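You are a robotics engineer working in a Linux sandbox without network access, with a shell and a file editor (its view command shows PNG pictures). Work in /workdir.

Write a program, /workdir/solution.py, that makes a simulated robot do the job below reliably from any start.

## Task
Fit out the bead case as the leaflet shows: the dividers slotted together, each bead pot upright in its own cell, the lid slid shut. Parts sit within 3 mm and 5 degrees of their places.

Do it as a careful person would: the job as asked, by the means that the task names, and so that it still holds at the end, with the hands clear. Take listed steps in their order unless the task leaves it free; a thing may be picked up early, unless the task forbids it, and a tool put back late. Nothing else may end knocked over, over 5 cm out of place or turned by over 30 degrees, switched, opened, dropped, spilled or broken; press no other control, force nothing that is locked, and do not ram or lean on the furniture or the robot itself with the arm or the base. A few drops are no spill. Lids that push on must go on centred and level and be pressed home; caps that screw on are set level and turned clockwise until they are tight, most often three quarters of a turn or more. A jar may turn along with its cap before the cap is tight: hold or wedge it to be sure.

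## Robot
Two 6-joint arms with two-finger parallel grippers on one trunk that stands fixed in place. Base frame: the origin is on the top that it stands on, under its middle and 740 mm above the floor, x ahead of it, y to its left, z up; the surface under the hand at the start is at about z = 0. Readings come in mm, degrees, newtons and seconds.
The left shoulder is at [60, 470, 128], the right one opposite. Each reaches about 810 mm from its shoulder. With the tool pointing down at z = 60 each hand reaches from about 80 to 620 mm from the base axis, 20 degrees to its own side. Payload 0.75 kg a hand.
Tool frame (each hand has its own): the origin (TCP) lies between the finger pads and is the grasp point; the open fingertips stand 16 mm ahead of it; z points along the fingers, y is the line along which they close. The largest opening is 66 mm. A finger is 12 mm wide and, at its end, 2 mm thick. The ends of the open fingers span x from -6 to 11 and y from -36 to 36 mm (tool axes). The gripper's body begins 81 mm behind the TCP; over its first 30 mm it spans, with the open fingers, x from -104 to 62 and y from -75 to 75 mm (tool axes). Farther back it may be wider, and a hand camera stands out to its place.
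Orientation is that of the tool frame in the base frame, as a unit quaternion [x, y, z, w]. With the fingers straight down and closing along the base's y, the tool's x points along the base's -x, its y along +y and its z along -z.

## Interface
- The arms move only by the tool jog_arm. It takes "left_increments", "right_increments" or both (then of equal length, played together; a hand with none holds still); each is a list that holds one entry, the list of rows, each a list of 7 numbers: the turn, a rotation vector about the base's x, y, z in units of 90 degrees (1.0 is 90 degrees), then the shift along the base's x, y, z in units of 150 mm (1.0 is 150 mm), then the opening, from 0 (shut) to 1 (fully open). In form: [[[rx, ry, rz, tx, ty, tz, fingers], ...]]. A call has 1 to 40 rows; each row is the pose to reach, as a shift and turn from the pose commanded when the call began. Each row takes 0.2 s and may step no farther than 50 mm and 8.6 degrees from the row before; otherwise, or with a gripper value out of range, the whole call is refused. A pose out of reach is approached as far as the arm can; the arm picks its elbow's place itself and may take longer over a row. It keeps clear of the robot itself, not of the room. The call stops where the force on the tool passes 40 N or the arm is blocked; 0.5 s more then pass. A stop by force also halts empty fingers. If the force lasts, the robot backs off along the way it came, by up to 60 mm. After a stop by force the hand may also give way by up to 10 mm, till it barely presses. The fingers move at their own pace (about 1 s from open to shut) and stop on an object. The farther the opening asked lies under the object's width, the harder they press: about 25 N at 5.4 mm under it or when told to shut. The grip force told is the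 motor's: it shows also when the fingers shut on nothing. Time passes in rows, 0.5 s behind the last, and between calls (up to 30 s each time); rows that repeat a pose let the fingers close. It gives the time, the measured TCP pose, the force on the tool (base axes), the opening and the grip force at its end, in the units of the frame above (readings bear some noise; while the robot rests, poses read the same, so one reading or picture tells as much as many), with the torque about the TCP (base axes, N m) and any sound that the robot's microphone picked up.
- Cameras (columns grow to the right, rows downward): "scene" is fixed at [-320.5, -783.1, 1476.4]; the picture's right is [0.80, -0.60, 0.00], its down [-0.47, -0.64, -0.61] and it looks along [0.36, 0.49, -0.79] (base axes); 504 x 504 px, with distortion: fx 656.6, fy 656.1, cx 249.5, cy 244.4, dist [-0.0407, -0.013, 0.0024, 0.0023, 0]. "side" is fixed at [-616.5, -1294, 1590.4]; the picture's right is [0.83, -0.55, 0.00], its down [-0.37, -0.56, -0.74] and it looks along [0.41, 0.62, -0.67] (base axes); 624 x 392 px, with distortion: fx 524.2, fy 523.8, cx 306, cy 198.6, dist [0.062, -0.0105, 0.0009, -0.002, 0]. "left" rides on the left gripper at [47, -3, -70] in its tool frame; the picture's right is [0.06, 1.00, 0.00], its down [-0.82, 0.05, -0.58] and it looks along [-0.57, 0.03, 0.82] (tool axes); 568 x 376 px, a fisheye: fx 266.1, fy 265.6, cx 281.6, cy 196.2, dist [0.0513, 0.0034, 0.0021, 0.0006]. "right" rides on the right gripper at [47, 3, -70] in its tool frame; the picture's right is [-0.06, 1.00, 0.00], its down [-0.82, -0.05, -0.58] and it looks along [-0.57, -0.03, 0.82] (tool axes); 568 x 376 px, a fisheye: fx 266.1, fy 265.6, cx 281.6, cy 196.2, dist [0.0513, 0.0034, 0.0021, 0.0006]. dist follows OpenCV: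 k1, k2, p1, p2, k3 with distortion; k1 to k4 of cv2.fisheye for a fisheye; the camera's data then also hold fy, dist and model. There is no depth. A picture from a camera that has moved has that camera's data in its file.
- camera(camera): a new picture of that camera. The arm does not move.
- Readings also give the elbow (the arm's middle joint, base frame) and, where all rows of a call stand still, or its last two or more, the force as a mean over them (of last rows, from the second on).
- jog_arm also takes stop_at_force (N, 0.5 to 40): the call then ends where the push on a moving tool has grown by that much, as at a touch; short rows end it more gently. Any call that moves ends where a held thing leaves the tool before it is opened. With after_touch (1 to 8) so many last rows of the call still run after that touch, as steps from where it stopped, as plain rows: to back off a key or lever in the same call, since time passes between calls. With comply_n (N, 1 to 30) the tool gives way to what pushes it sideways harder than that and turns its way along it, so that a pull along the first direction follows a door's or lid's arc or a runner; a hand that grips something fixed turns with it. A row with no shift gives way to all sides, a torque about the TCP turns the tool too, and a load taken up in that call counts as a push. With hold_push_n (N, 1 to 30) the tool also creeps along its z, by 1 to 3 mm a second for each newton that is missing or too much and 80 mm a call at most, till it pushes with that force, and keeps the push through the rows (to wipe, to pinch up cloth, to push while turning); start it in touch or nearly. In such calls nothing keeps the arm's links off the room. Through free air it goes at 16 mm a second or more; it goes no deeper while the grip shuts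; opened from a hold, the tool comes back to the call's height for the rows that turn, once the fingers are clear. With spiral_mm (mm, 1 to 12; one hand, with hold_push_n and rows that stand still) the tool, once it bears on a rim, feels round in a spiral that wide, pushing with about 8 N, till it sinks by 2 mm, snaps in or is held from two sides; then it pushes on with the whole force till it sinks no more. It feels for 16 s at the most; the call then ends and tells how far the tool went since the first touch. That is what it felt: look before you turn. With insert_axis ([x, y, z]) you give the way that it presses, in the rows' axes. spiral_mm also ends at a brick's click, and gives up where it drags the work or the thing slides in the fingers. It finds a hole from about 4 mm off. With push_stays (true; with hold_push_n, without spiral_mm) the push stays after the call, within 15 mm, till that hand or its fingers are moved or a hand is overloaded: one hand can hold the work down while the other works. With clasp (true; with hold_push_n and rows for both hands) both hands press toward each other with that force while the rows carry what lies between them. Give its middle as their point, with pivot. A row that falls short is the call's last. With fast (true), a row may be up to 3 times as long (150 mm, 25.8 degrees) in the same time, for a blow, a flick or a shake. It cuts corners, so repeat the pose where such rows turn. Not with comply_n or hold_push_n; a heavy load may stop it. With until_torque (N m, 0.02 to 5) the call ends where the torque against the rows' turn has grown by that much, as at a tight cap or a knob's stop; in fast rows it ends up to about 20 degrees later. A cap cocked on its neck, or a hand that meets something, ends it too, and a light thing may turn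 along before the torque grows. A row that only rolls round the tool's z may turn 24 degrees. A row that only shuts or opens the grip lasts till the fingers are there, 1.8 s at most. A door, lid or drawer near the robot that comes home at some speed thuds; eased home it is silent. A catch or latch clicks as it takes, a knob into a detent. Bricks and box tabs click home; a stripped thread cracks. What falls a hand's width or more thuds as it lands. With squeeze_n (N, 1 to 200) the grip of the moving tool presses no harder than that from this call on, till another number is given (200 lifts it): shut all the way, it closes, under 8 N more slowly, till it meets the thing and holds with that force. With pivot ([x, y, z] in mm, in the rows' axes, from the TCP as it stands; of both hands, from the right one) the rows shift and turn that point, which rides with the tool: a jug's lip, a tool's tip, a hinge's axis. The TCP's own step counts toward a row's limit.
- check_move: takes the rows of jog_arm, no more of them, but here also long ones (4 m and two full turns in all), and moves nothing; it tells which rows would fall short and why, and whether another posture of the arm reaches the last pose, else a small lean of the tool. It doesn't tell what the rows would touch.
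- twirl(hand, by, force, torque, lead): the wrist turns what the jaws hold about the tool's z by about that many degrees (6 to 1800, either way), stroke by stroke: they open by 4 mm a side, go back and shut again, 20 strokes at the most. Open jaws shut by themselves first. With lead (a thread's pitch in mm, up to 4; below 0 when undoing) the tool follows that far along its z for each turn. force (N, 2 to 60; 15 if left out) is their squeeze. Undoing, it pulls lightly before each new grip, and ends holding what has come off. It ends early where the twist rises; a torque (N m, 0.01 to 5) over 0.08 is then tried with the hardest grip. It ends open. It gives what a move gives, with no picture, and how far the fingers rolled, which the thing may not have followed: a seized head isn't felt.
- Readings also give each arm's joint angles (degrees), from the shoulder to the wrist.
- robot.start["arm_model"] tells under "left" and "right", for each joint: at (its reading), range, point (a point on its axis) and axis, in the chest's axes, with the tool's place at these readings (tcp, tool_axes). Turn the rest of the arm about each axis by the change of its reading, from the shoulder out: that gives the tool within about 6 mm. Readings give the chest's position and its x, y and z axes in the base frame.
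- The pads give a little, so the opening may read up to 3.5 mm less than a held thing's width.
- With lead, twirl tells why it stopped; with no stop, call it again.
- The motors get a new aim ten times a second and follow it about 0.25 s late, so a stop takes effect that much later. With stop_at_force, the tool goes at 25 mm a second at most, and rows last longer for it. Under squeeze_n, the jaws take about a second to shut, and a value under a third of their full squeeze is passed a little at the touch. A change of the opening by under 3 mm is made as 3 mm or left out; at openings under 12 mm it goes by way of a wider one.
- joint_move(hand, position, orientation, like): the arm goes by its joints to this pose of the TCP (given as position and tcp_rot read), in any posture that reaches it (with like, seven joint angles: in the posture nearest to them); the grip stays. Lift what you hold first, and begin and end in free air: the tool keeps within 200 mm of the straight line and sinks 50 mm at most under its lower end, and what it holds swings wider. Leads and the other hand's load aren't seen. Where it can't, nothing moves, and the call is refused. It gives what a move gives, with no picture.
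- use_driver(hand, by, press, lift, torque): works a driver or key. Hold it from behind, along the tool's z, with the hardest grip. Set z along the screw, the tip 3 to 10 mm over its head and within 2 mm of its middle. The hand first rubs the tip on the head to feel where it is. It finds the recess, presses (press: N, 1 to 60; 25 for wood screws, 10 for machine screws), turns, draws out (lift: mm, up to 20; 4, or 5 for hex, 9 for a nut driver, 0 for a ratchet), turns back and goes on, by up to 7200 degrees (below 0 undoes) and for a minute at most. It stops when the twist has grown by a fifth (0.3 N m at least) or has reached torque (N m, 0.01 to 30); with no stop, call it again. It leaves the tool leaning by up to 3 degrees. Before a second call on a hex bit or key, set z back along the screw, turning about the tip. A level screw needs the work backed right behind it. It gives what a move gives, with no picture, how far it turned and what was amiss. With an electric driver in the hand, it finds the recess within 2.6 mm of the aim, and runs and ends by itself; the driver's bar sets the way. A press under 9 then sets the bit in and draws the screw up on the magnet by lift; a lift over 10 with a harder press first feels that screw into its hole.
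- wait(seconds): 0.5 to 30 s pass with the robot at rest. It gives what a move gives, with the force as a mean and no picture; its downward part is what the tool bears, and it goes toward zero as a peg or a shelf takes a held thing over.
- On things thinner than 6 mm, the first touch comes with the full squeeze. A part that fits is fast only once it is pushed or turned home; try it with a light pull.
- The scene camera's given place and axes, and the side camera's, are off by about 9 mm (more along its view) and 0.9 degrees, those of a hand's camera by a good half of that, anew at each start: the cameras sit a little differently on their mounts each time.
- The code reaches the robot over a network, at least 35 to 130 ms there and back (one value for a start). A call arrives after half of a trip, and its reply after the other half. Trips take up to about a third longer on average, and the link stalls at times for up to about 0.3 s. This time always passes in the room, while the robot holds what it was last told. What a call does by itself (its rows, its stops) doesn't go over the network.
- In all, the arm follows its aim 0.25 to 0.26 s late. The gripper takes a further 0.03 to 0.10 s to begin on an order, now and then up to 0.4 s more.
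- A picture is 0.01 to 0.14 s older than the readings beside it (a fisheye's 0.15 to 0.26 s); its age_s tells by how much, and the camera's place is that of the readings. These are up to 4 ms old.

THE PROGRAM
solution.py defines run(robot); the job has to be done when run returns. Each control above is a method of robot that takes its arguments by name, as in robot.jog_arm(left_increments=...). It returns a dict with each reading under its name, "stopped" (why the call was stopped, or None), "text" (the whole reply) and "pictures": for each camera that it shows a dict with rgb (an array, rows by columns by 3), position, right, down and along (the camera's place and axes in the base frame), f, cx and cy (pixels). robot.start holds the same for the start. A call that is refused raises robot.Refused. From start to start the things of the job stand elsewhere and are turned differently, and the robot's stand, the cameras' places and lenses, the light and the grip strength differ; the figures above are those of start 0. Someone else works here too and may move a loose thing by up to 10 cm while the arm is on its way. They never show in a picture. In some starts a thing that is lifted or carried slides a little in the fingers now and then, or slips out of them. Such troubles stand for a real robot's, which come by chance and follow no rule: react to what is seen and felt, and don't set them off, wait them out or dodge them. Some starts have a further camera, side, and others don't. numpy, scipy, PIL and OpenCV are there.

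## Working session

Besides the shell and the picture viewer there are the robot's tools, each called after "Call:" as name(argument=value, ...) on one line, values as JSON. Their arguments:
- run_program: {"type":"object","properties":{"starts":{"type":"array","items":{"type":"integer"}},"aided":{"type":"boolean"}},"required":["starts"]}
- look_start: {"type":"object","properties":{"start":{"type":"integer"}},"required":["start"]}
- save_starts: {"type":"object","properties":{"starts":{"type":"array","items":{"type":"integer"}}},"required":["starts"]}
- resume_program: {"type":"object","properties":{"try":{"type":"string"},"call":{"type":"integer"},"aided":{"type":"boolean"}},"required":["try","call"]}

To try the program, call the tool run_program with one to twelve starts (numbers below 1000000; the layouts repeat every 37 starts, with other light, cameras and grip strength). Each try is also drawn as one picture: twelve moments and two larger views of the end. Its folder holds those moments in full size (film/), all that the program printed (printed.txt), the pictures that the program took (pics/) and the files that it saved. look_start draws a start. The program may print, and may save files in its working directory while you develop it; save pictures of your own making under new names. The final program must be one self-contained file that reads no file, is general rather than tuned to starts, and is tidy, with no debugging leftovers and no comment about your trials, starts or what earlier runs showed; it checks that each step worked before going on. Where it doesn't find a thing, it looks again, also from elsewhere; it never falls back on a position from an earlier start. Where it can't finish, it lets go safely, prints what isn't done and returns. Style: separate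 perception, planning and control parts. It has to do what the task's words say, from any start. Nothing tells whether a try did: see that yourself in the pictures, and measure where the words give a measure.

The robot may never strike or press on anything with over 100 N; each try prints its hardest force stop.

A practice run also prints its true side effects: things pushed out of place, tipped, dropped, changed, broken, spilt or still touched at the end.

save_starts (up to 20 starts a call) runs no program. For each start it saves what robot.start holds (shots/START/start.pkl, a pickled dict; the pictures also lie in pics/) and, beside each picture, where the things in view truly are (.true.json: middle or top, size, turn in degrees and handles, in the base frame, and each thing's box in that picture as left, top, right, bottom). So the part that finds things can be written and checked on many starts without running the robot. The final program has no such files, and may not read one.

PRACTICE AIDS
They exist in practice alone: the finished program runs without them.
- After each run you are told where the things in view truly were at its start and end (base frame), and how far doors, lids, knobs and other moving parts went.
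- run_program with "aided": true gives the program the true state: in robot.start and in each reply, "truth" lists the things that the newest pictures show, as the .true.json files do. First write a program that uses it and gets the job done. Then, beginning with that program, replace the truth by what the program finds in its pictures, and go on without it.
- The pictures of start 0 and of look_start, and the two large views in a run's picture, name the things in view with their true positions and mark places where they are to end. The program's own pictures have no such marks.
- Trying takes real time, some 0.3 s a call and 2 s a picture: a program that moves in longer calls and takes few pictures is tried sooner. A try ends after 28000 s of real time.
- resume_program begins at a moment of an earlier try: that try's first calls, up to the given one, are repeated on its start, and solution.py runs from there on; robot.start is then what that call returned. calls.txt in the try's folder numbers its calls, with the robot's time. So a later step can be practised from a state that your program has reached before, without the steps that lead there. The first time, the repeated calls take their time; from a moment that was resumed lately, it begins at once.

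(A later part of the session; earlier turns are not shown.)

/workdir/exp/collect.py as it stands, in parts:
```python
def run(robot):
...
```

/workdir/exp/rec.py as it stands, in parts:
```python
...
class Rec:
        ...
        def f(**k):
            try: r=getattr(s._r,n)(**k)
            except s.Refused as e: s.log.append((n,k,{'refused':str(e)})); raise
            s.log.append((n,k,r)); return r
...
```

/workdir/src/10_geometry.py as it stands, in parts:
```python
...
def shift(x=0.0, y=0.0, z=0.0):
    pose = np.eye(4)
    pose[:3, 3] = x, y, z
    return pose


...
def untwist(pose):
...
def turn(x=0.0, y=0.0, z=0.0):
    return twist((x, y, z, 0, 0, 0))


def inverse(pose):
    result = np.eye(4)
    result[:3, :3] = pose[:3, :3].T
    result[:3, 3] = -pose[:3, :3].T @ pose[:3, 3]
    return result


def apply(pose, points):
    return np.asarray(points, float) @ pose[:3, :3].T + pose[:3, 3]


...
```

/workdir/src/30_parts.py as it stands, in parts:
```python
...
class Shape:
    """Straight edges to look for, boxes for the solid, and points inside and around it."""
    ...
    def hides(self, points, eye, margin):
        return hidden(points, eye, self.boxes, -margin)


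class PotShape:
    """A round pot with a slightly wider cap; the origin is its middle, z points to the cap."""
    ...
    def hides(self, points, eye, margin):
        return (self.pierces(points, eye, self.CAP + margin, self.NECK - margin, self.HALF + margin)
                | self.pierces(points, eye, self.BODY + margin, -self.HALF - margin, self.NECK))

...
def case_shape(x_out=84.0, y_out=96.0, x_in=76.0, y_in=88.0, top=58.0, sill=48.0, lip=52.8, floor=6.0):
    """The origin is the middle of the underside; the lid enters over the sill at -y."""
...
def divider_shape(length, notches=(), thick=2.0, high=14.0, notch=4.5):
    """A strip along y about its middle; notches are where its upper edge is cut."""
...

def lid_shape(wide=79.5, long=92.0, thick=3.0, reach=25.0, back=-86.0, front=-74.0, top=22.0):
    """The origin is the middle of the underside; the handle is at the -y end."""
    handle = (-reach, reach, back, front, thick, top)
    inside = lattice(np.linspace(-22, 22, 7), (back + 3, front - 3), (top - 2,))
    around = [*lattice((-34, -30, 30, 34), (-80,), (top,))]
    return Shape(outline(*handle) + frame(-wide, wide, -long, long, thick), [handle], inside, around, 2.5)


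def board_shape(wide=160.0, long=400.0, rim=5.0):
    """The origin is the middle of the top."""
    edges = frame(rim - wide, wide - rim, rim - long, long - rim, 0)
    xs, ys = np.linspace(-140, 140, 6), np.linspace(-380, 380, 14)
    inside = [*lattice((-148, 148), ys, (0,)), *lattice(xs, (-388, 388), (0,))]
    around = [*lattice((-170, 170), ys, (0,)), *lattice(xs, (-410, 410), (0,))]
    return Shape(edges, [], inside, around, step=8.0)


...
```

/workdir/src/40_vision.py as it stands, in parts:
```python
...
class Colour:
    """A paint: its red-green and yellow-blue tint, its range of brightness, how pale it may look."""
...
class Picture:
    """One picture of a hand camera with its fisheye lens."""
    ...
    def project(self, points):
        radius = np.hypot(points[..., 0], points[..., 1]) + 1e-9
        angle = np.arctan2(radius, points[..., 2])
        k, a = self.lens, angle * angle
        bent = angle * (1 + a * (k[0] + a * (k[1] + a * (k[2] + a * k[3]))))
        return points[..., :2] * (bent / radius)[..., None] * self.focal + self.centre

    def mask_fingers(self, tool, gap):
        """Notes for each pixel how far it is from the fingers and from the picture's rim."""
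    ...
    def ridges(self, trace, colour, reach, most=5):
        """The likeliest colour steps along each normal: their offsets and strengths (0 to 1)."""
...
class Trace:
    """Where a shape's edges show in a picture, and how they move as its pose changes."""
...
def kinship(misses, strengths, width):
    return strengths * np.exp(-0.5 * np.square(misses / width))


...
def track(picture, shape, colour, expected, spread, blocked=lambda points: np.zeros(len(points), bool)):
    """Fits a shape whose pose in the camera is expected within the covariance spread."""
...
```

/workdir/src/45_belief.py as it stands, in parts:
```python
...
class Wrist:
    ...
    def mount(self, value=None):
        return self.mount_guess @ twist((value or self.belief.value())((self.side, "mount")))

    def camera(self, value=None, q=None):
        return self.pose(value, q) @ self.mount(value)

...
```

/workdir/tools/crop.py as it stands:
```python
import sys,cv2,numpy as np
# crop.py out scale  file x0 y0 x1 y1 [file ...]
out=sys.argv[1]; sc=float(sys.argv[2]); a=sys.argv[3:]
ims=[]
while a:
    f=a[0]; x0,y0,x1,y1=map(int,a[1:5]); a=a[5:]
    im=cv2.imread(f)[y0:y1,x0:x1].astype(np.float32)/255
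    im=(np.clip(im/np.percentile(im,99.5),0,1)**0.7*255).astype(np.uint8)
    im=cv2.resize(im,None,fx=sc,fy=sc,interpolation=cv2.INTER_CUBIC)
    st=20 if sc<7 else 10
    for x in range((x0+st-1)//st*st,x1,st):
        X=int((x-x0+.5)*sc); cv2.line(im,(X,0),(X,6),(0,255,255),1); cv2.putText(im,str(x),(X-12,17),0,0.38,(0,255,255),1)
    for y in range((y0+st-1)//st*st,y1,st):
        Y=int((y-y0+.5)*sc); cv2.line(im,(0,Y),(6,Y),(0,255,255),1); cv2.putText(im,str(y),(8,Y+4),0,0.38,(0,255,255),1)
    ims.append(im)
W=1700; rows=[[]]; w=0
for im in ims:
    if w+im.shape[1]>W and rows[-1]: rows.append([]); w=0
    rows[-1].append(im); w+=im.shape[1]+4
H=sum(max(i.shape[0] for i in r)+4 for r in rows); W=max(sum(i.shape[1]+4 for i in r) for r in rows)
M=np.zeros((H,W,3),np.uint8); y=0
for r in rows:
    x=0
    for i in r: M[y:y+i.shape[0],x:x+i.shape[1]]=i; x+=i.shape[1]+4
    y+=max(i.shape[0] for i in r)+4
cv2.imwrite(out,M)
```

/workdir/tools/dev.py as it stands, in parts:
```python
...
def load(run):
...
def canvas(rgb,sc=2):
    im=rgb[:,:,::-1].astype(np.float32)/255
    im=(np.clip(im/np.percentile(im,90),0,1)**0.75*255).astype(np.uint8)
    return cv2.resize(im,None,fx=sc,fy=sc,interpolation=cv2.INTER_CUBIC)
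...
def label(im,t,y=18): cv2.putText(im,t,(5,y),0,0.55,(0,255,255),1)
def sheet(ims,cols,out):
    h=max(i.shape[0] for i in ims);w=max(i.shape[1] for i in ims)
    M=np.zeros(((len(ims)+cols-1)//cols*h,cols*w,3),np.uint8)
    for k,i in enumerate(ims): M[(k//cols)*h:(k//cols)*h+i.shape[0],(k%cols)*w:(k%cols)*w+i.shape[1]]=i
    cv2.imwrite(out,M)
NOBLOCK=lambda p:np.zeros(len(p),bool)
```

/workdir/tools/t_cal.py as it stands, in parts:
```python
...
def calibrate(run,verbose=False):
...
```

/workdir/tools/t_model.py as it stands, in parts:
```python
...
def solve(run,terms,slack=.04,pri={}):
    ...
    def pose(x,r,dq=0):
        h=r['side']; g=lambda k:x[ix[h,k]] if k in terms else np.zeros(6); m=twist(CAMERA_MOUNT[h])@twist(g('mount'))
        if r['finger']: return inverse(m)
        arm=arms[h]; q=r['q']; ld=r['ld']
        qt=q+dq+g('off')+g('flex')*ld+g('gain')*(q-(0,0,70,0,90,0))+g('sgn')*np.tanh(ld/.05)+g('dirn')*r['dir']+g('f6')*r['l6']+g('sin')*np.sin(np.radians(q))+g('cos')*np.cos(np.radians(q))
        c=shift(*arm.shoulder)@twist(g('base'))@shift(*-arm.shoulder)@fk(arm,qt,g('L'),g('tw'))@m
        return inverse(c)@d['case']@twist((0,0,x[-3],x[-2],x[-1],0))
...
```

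```bash
cd /workdir
cat > tools/t_cams.py <<'E'
exec(open('/workdir/tools/t_cal.py').read().split("if __name__")[0])
from multiprocessing import Pool
def one(run):
    B,W,case,ps,rec=calibrate(run); G=[p for p in ps if 'gains' in p][-1]['gains']; out=[]; C=shift(z=12)@inverse(case.pose())
    for p in ps:
        if p['call']==0: continue
        h=p['side']; w=W[h]; B.mean[B.blocks[h,'slack']]=0; cam=C@w.camera(None,p['q'][h]); f=p.get('fit')
        if f is not None and f.quality>.6 and f.count>250: cam=shift(z=12)@inverse(f.pose)
        out.append(dict(call=p['call'],side=h,tag=p['tag'],cam=cam,tool=inverse(w.mount()),gap=p['gap'][h],gains=G[h],truth=p['truth'],data=p['data']))
    pickle.dump(dict(views=out,base=C),open('/workdir/view/cams_%s.pkl'%run.split('/')[-1],'wb'))
Pool(2).map(one,[r for r in sorted(glob.glob('runs/012_start*')) if r!='runs/012_start0']+['runs/004_start8'],1)
E
export OMP_NUM_THREADS=1; time python3 tools/t_cams.py; cat >> tools/dev.py <<'E'
def cams(name):
    d=pickle.load(open('/workdir/view/cams_%s.pkl'%name,'rb'))
    for v in d['views']: v['pic']=Picture(v['data'],v['gains']); v['pic'].mask_fingers(v['tool'],v['gap'])
    return d['views'],d['base']
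def ortho(v,o,ex,ey,nx,ny,step,grid=10):
    P=np.array(o,float)+np.arange(nx)[None,:,None]*step*np.array(ex)+np.arange(ny)[:,None,None]*step*np.array(ey)
    px=v['pic'].project(apply(inverse(v['cam']),P)).astype(np.float32); im=cv2.remap(canvas(v['data']['rgb'],1),px,None,cv2.INTER_CUBIC)
    a=np.dot(o,ex); b=np.dot(o,ey); sx=np.sum(ex) if np.abs(ex).max()==1 else 1; sy=np.sum(ey) if np.abs(ey).max()==1 else 1
    for g in np.arange(np.ceil(a/grid)*grid,a+nx*step,grid):
        X=int(round((g-a)/step)); im[::6,X:X+1]=(255,255,0); cv2.putText(im,'%g'%(g*sx),(X+2,12),0,.35,(0,255,255),1)
    for g in np.arange(np.ceil(b/grid)*grid,b+ny*step,grid):
        Y=int(round((g-b)/step)); im[Y:Y+1,::6]=(255,255,0); cv2.putText(im,'%g'%(g*sy),(2,Y-2),0,.35,(0,255,255),1)
    return im
E
python3 - <<'E'
exec(open('/workdir/tools/dev.py').read())
V,C=cams('004_start8'); print([(i,v['call'],v['cam'][:3,3].round().tolist()) for i,v in enumerate(V)])
ims=[ortho(V[9],(0,-300,42),(-1,0,0),(0,-1,0),560,280,.18),ortho(V[10],(0,-300,42),(-1,0,0),(0,-1,0),560,280,.18),ortho(V[8],(0,-300,42),(-1,0,0),(0,-1,0),560,280,.18)]
ims+=[ortho(V[k],(50,-140,23),(-1,0,0),(0,-1,0),560,640,.35,20) for k in(9,10,8)]
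sheet(ims,3,'view/a.png')
E
```

```text
[(0, 3, [-51.0, 0.0, 267.0]), (1, 5, [-51.0, 1.0, 188.0]), (2, 7, [-8.0, -42.0, 182.0]), (3, 9, [-10.0, 45.0, 175.0]), (4, 11, [-26.0, -1.0, 166.0]), (5, 13, [-13.0, -94.0, 164.0]), (6, 15, [-20.0, 86.0, 166.0]), (7, 17, [-1.0, -189.0, 142.0]), (8, 19, [-91.0, -247.0, 182.0]), (9, 21, [-49.0, -244.0, 152.0]), (10, 23, [-46.0, -405.0, 147.0]), (11, 25, [16.0, -250.0, 171.0]), (12, 27, [93.0, -289.0, 164.0]), (13, 29, [64.0, -247.0, 150.0]), (14, 31, [-49.0, -247.0, 221.0])]
real	0m47.570s
user	1m27.203s
sys	0m2.312s
```

View /workdir/view/a.png

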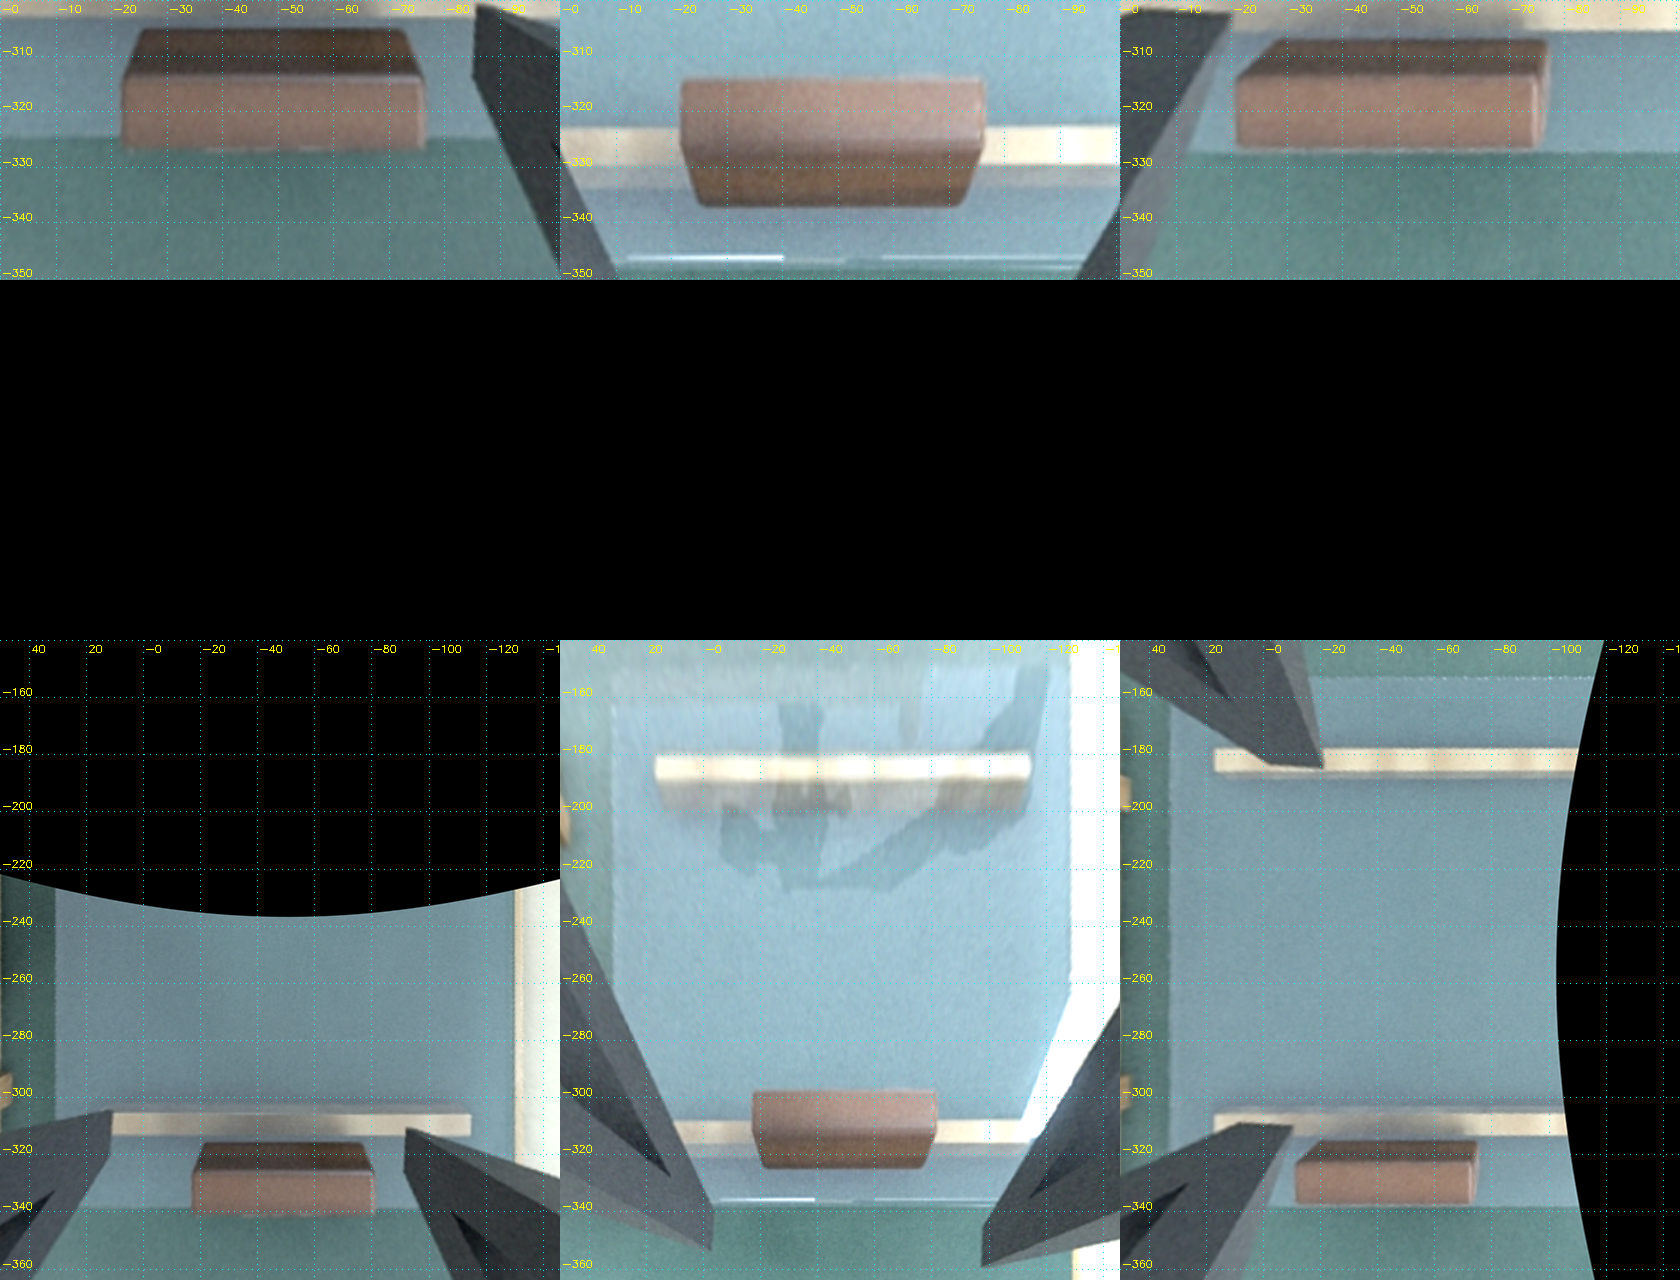

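```bash
cd /workdir && python3 - <<'E'
s=open('src/30_parts.py').read()
s=s.replace("reach=25.0, back=-86.0, front=-74.0","reach=27.0, back=-81.5, front=-68.5")
s=s.replace("""    return Shape(edges, [], inside, around, step=8.0)""","""    return Shape(edges, [(rim - wide, wide - rim, rim - long, long - rim, -0.7, 0)], inside, around, step=8.0)""")
open('src/30_parts.py','w').write(s)
E
cat > tools/t_dims.py <<'E'
exec(open('/workdir/tools/dev.py').read())
import inspect
WOOD=Colour(.06,.115,25,255,.75); PALE=Colour(.02,.067,60,255,.8); DARK=Colour(.07,.075,0,90,.5); GREEN=Colour(-.09,-.016,15,100,.6)
PC=dict(red=(.38,.17),orange=(.235,.258),yellow=(.07,.32),green=(-.28,.087),teal=(-.266,-.138),blue=(-.076,-.31),purple=(.114,-.222),pink=(.208,.013),white=(-.006,0))
names=['004_start8']+['012_start%d'%s for s in(2,4,9,16,22,27,32,34,35)]; R={n:cams(n) for n in names}; cs=case_shape()
def fit(make,d,keys,items,spread):
    for it in range(3):
        H=np.eye(len(keys))*.05; g=np.zeros(len(keys)); qs=[]
        for v,pose,col in items:
            e=inverse(v['cam'])@pose; blk=(lambda P,v=v:cs.hides(apply(v['cam'],P)-(0,0,12),v['cam'][:3,3]-(0,0,12),1)) if make is not case_shape else NOBLOCK
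            sh=make(**d); f=track(v['pic'],sh,col,e,np.diag(np.square(spread)),blk)
            if f is None or f.quality<.45 or f.count<25: continue
            qs.append(f.quality); t=Trace(v['pic'],sh,f.pose,blk); o,s=v['pic'].ridges(t,col,3); k=kinship(o,s,.8); m=np.take_along_axis(o,k.argmax(1)[:,None],1)[:,0]; w=k.max(1)
            w=w/(.35**2+np.bincount(t.groups,w)[t.groups]/2*t.blur**2); J=[]
            for key in keys:
                t2=Trace(v['pic'],make(**{**d,key:d[key]+.002}),f.pose,blk); dd,ix=cKDTree(t2.pixels).query(t.pixels)
                J.append(np.where(dd<.05,((t2.pixels[ix]-t.pixels)*t.normals).sum(1)/.002,0))
            J=np.array(J).T; A=t.slopes; N=np.linalg.inv(A.T@(A*w[:,None])+np.diag(1/np.square(spread))); B=J.T@(A*w[:,None]); pr=np.diag(1/np.square(spread))@untwist(inverse(f.pose)@e)
            H+=J.T@(J*w[:,None])-B@N@B.T; g+=J.T@(w*m)-B@N@(A.T@(w*m)+pr)
        x=np.linalg.solve(H,g); d={**d,**{k:d[k]+a for k,a in zip(keys,x)}}
    print(len(qs),'q',np.percentile(qs,[10,50,90]),' '.join('%s=%.2f(%.2f)'%(k,d[k],s) for k,s in zip(keys,np.sqrt(np.diag(np.linalg.inv(H))))),flush=True)
dflt=lambda f:{k:p.default for k,p in inspect.signature(f).parameters.items() if isinstance(p.default,float)}
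allv=[v for n in names for v in R[n][0]]; near=lambda p,r:[v for v in allv if np.linalg.norm(v['cam'][:3,3]-p)<r]
w=sys.argv[1]; S=(.15,.15,.15,1,1,.6)
if 'l' in w:
    fit(lid_shape,dflt(lid_shape),['wide','long','thick','reach','back','front','top'],[(v,shift(-48,-245,20),DARK) for v in near((-48,-300,30),300)],S)
if 'd' in w:
    for L,xs,col,no in((175.,(62,),PALE,(-30,30)),(151.,(126,158),DARK,())):
        mk=lambda length,thick,high:divider_shape(length,no,thick,high)
        fit(mk,dict(length=L,thick=2.,high=14.),['length','thick','high'],[(v,shift(x,-245,26),col) for x in xs for v in near((x,-245,30),270)],S)
if 'b' in w: fit(board_shape,dflt(board_shape),['wide','long'],[(v,shift(20,-30,12),GREEN) for v in allv[::3]],(.15,.15,.15,1,1,.6))
if 'c' in w: fit(case_shape,dflt(case_shape),['x_out','y_out','x_in','y_in','top','sill','lip','floor'],[(v,shift(0,0,12),WOOD) for v in near((0,0,40),230)],(.3,.3,.3,1,1,1))
if 'p' in w:
    def mk(**k):
        s=PotShape(); s.__dict__.update(k); return s
    for lying in(0,1):
        items=[]
        for v in allv:
            if not v['truth'] or not(v['tag'].startswith('close') or v['tag']=='cal'): continue
            c=[t for t in v['truth'] if 'case' in t['name']]; cy=c[0]['centre'][1] if c else None
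            for t in v['truth']:
                if 'pot' in t['name'] and (t['tilt']>0)==lying and cy is not None:
                    p=np.array(t['centre'])-(305,cy,0); col=Colour(*PC[t['name'].split()[0]],25,255,.35)
                    if np.linalg.norm(v['cam'][:3,3]-p)<230:
                        if not lying: items.append((v,shift(*p),col))
                        else: items+=[(v,shift(*p)@turn(z=t['yaw']+a)@turn(y=90),col) for a in (0,180)] if 0 else [(v,shift(*p)@turn(z=t['yaw']+90)@turn(y=90),col)]
        fit(mk,dict(HALF=20.,CAP=18.,BODY=17.,NECK=11.),['HALF','CAP','BODY','NECK'],items,(.3,.3,.3,2,2,.7) if not lying else (3,1,1,.7,2,2))
E
export OMP_NUM_THREADS=1; (python3 tools/t_dims.py ldb > view/d1.txt 2>&1 &  python3 tools/t_dims.py cp > view/d2.txt 2>&1; wait); cat view/d1.txt view/d2.txt
python3 - <<'E'
exec(open('/workdir/tools/dev.py').read())
V,C=cams('004_start8')
ims=[ortho(V[4],(73,-50,72),(0,1,0),(0,0,-1),560,330,.18),ortho(V[4],(76,-50,72),(0,1,0),(0,0,-1),560,330,.18),ortho(V[5],(-50,86,72),(1,0,0),(0,0,-1),560,330,.18)]
ims+=[ortho(V[3],(50,-5,42),(1,0,0),(0,1,0),400,330,.1,5),ortho(V[4],(0,70,42),(1,0,0),(0,1,0),400,330,.1,5),ortho(V[4],(-40,70,42),(1,0,0),(0,1,0),400,330,.1,5)]
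ims+=[ortho(V[11],(60,-300,45),(0,1,0),(0,0,-1),560,330,.18),ortho(V[13],(124,-300,45),(0,1,0),(0,0,-1),560,330,.18),ortho(V[13],(92,-340,45),(0,1,0),(0,0,-1),560,330,.18)]
sheet(ims,3,'view/a.png')
E
```

```text
58 q [0.57 0.73 0.89] wide=79.39(0.10) long=91.98(0.11) thick=3.31(0.27) reach=26.96(0.05) back=-81.68(0.11) front=-68.42(0.10) top=22.53(0.27)
32 q [0.7  0.82 0.88] length=174.39(0.16) thick=2.14(0.01) high=13.80(0.07)
41 q [0.52 0.71 0.78] length=150.04(0.11) thick=2.10(0.02) high=13.78(0.06)
92 q [0.63 0.76 0.86] wide=160.26(0.05) long=400.65(0.14)
61 q [0.72 0.76 0.8 ] x_out=84.18(0.09) y_out=95.99(0.11) x_in=76.20(0.09) y_in=88.06(0.10) top=57.72(0.19) sill=47.84(0.19) lip=52.51(0.19) floor=5.07(0.23)
41 q [0.51 0.61 0.74] HALF=18.89(0.06) CAP=17.66(0.02) BODY=17.19(0.04) NECK=9.37(0.09)
4 q [0.46 0.48 0.52] HALF=19.82(0.07) CAP=17.17(0.13) BODY=16.28(0.08) NECK=10.74(0.11)
```

View /workdir/view/a.png

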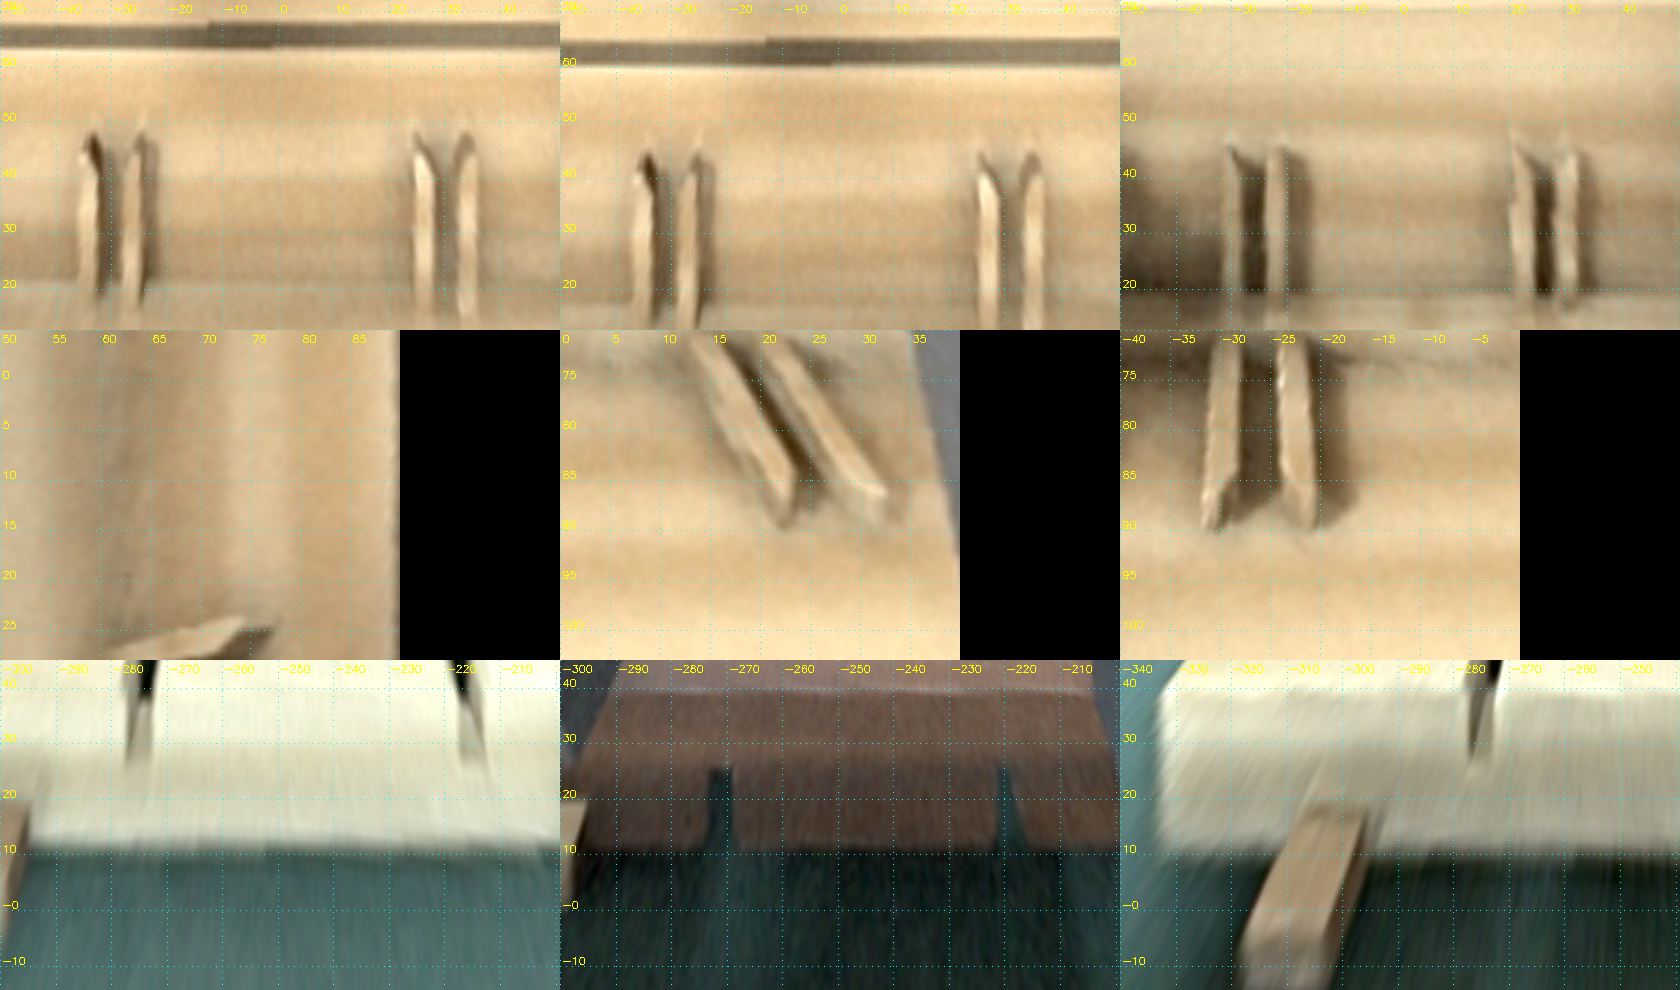

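```bash
cd /workdir && python3 - <<'E'
exec(open('/workdir/tools/dev.py').read())
ims=[]
for s in (2,4,6,9,13,16,22,27,32,34,35):
    V,C=cams('012_start%d'%s); cy=[t for v in V for t in v['truth'] if 'case' in t['name']][0]['centre'][1]
    for v in V:
        if v['tag'].startswith('close'):
            for t in v['truth']:
                if t['name']==v['tag'][6:] and (t['tilt'] or 'white' in t['name']):
                    p=np.array(t['centre'])-(305,cy,0); u=v['pic'].project(apply(inverse(v['cam']),p)).astype(int)
                    im=np.pad(v['data']['rgb'][:,:,::-1],((60,60),(60,60),(0,0)))[u[1]+10:u[1]+110,u[0]+10:u[0]+110]; im=cv2.resize(im,None,fx=2.4,fy=2.4,interpolation=cv2.INTER_CUBIC); label(im,'%d %s y%d'%(s,t['name'].split()[0],t['yaw'])); ims.append(im)
sheet(ims,7,'view/a.png')
ims=[]
for s in (2,4,27):
    V,C=cams('012_start%d'%s); print(s,untwist(C))
    S=[v for v in V if v['tag']=='survey']
    ims+=[ortho(S[k],(-330,-100,0),(1,0,0),(0,1,0),425,420,2.,100) for k in(0,1,4,5)]
sheet(ims,4,'view/b.png')
E
```

```text
2 [   0.01    0.01   -0.14 -304.14    9.19    0.06]Traceback (most recent call last):
  File "<stdin>", line 16, in <module>
IndexError: list index out of range
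```

View /workdir/view/a.png

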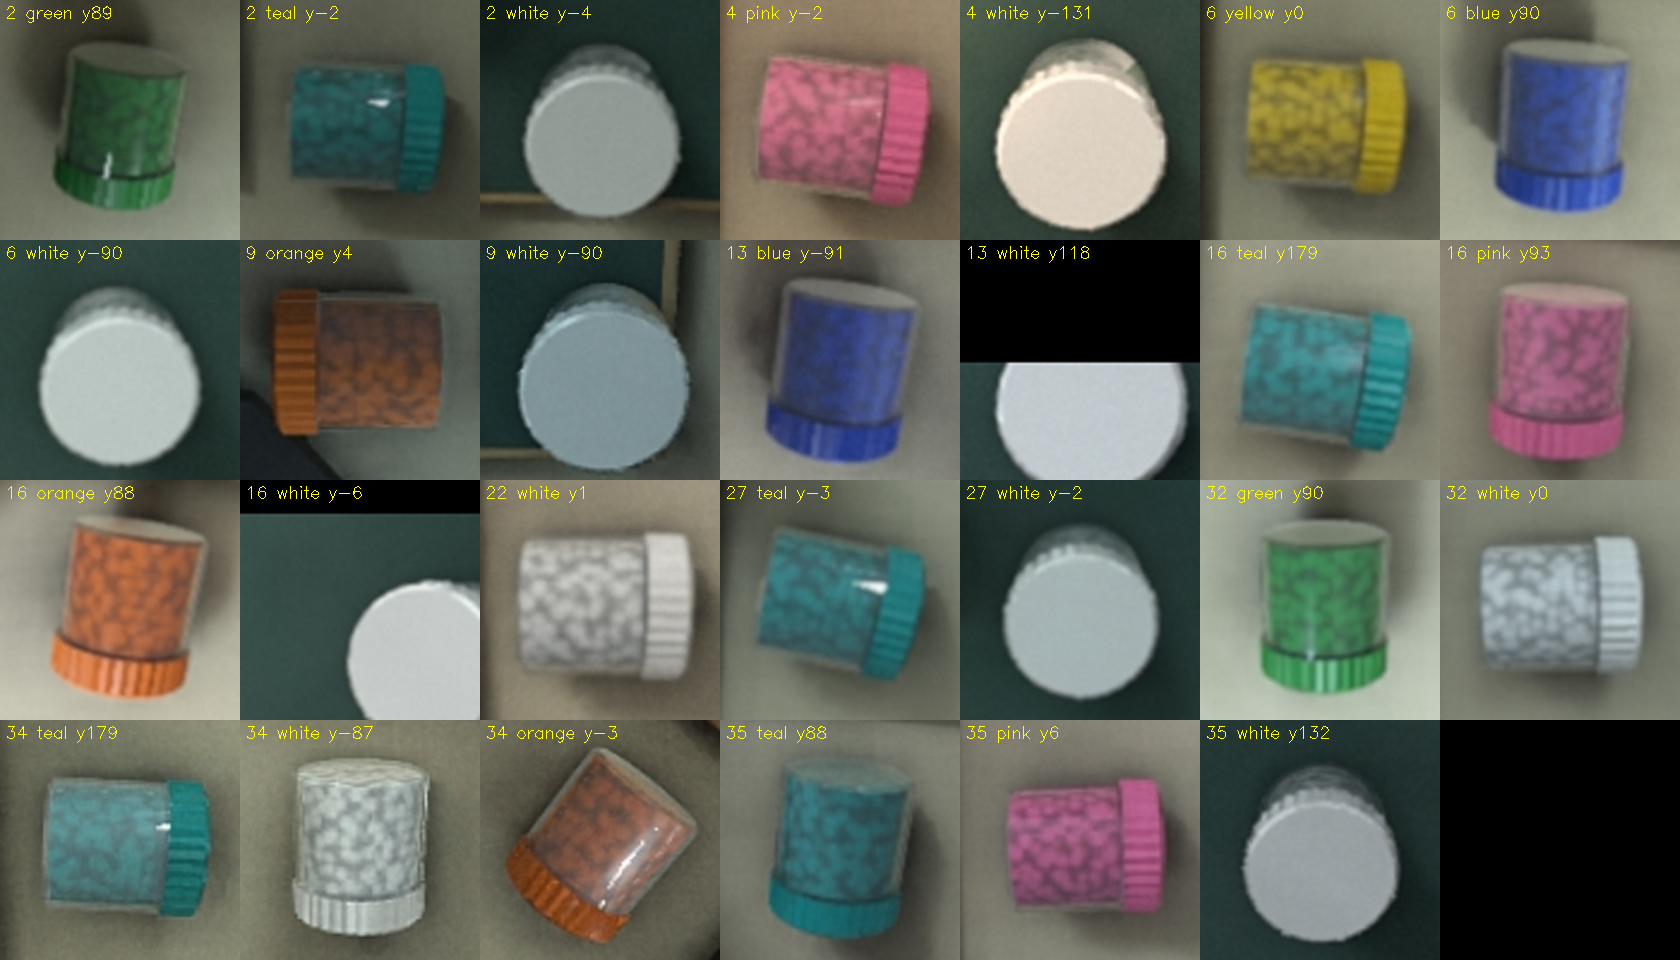

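View /workdir/view/b.png

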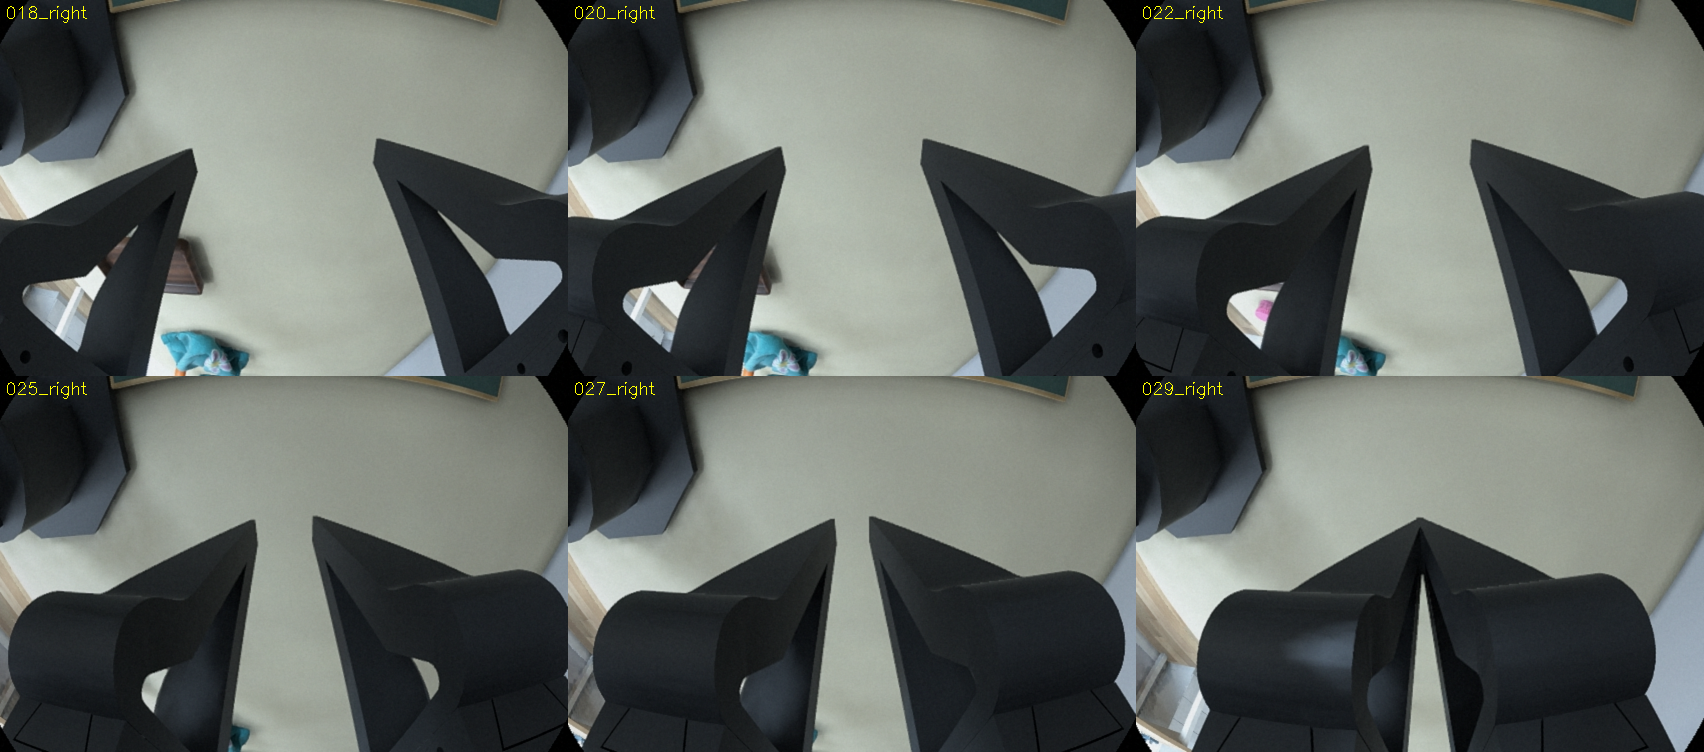

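```bash
cd /workdir && python3 - <<'E'
exec(open('/workdir/tools/dev.py').read())
ims=[]
for s in (2,4,27):
    V,C=cams('012_start%d'%s); print(s,untwist(C))
    S=[v for v in V if v['tag']=='survey']
    ims+=[ortho(S[k],(-330,-100,0),(1,0,0),(0,1,0),425,420,2.,100) for k in(0,1,-2,-1)]
sheet(ims,4,'view/b.png')
# leaflet corners by triangulation
V,C=cams('012_start2'); print([(v['call'],v['tag'][:5],v['cam'][:3,3].round().tolist()) for v in V if v['tag'] in('over','survey','rack')])
E
python3 tools/crop.py view/a.png 1.49 runs/012_start2/pics/010_right.png 0 0 568 376 runs/012_start2/pics/035_right.png 0 0 568 376 runs/012_start2/pics/048_left.png 0 0 568 376 runs/012_start2/pics/073_left.png 0 0 568 376
```

```text
2 [   0.01    0.01   -0.14 -304.14    9.19    0.06]
4 [   0.01   -0.01   -0.06 -308.26   10.03   -0.05]
27 [  -0.      0.      0.3  -309.23  -91.52    0.02]
[(8, 'over', [-60.0, -21.0, 345.0]), (26, 'rack', [47.0, -238.0, 253.0]), (28, 'rack', [103.0, -307.0, 253.0]), (30, 'rack', [-55.0, -315.0, 279.0]), (32, 'rack', [7.0, -307.0, 219.0]), (36, 'over', [-60.0, 110.0, 346.0]), (54, 'surve', [80.0, 406.0, 358.0]), (56, 'surve', [75.0, 203.0, 355.0]), (58, 'surve', [-110.0, 2.0, 294.0]), (60, 'surve', [-102.0, 210.0, 362.0]), (62, 'surve', [-89.0, 405.0, 362.0])]
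```

View /workdir/view/b.png

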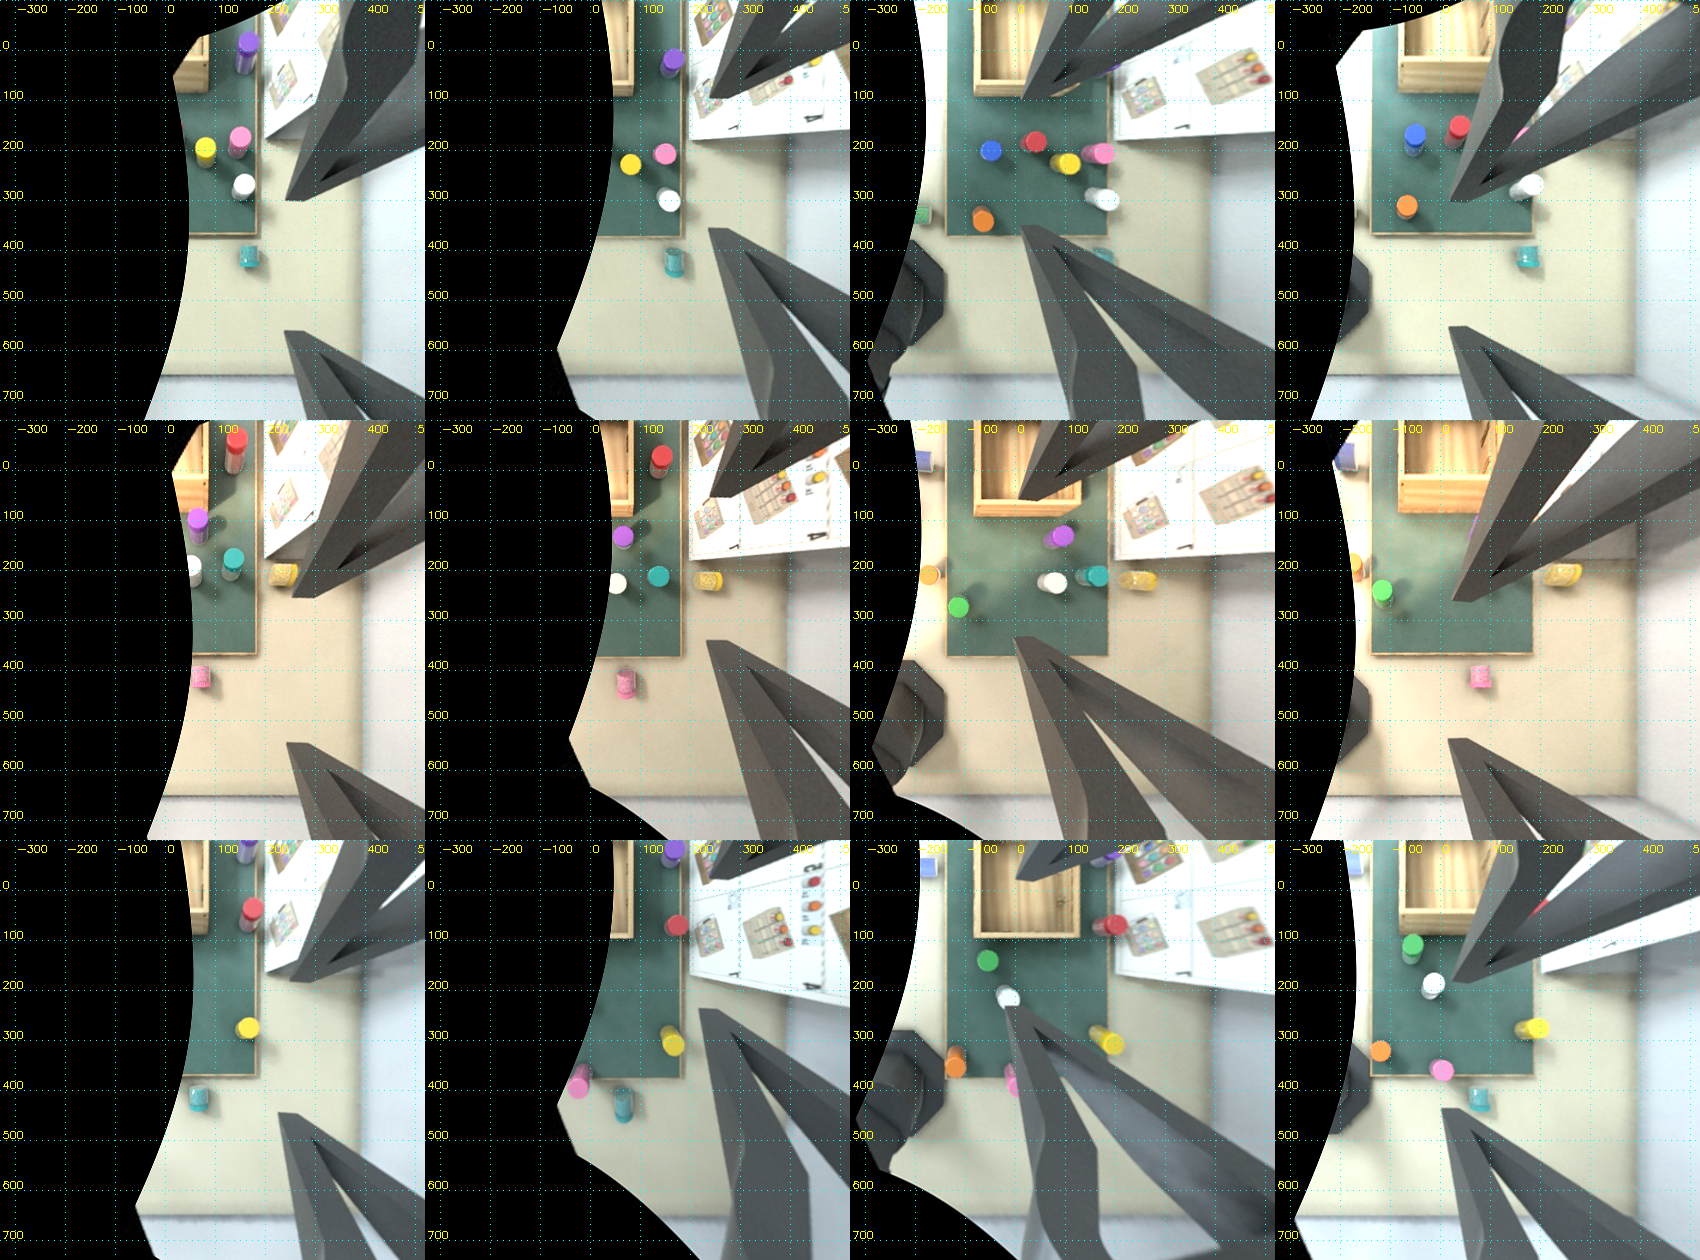

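```bash
cd /workdir && python3 - <<'E'
exec(open('/workdir/tools/dev.py').read())
V,C=cams('012_start2'); B={v['call']:v for v in V}
ims=[ortho(B[54],(150,171,330),(1,0,0),(0,0,-1),420,480,.7,50),ortho(B[62],(150,171,330),(1,0,0),(0,0,-1),420,480,.7,50),ortho(B[28],(150,-171,330),(1,0,0),(0,0,-1),420,480,.7,50),ortho(B[30],(150,-171,330),(1,0,0),(0,0,-1),420,480,.7,50)]
for k in (13,23,41,43): ims.append(ortho(B[k],(-420,-120,0),(1,0,0),(0,1,0),420,400,.6,50))
for v in V:
    if v['tag'].startswith('close green'): ims.append(ortho(v,(-380,300,0),(1,0,0),(0,1,0),420,420,.7,50))
V4,C=cams('004_start8'); ims.append(ortho(V4[10],(-380,-600,0),(1,0,0),(0,1,0),420,420,.7,50)); ims.append(ortho(V4[10],(-380,-600,10),(1,0,0),(0,1,0),420,420,.7,50))
sheet(ims,4,'view/b.png')
E
```

```text
(no output)
```

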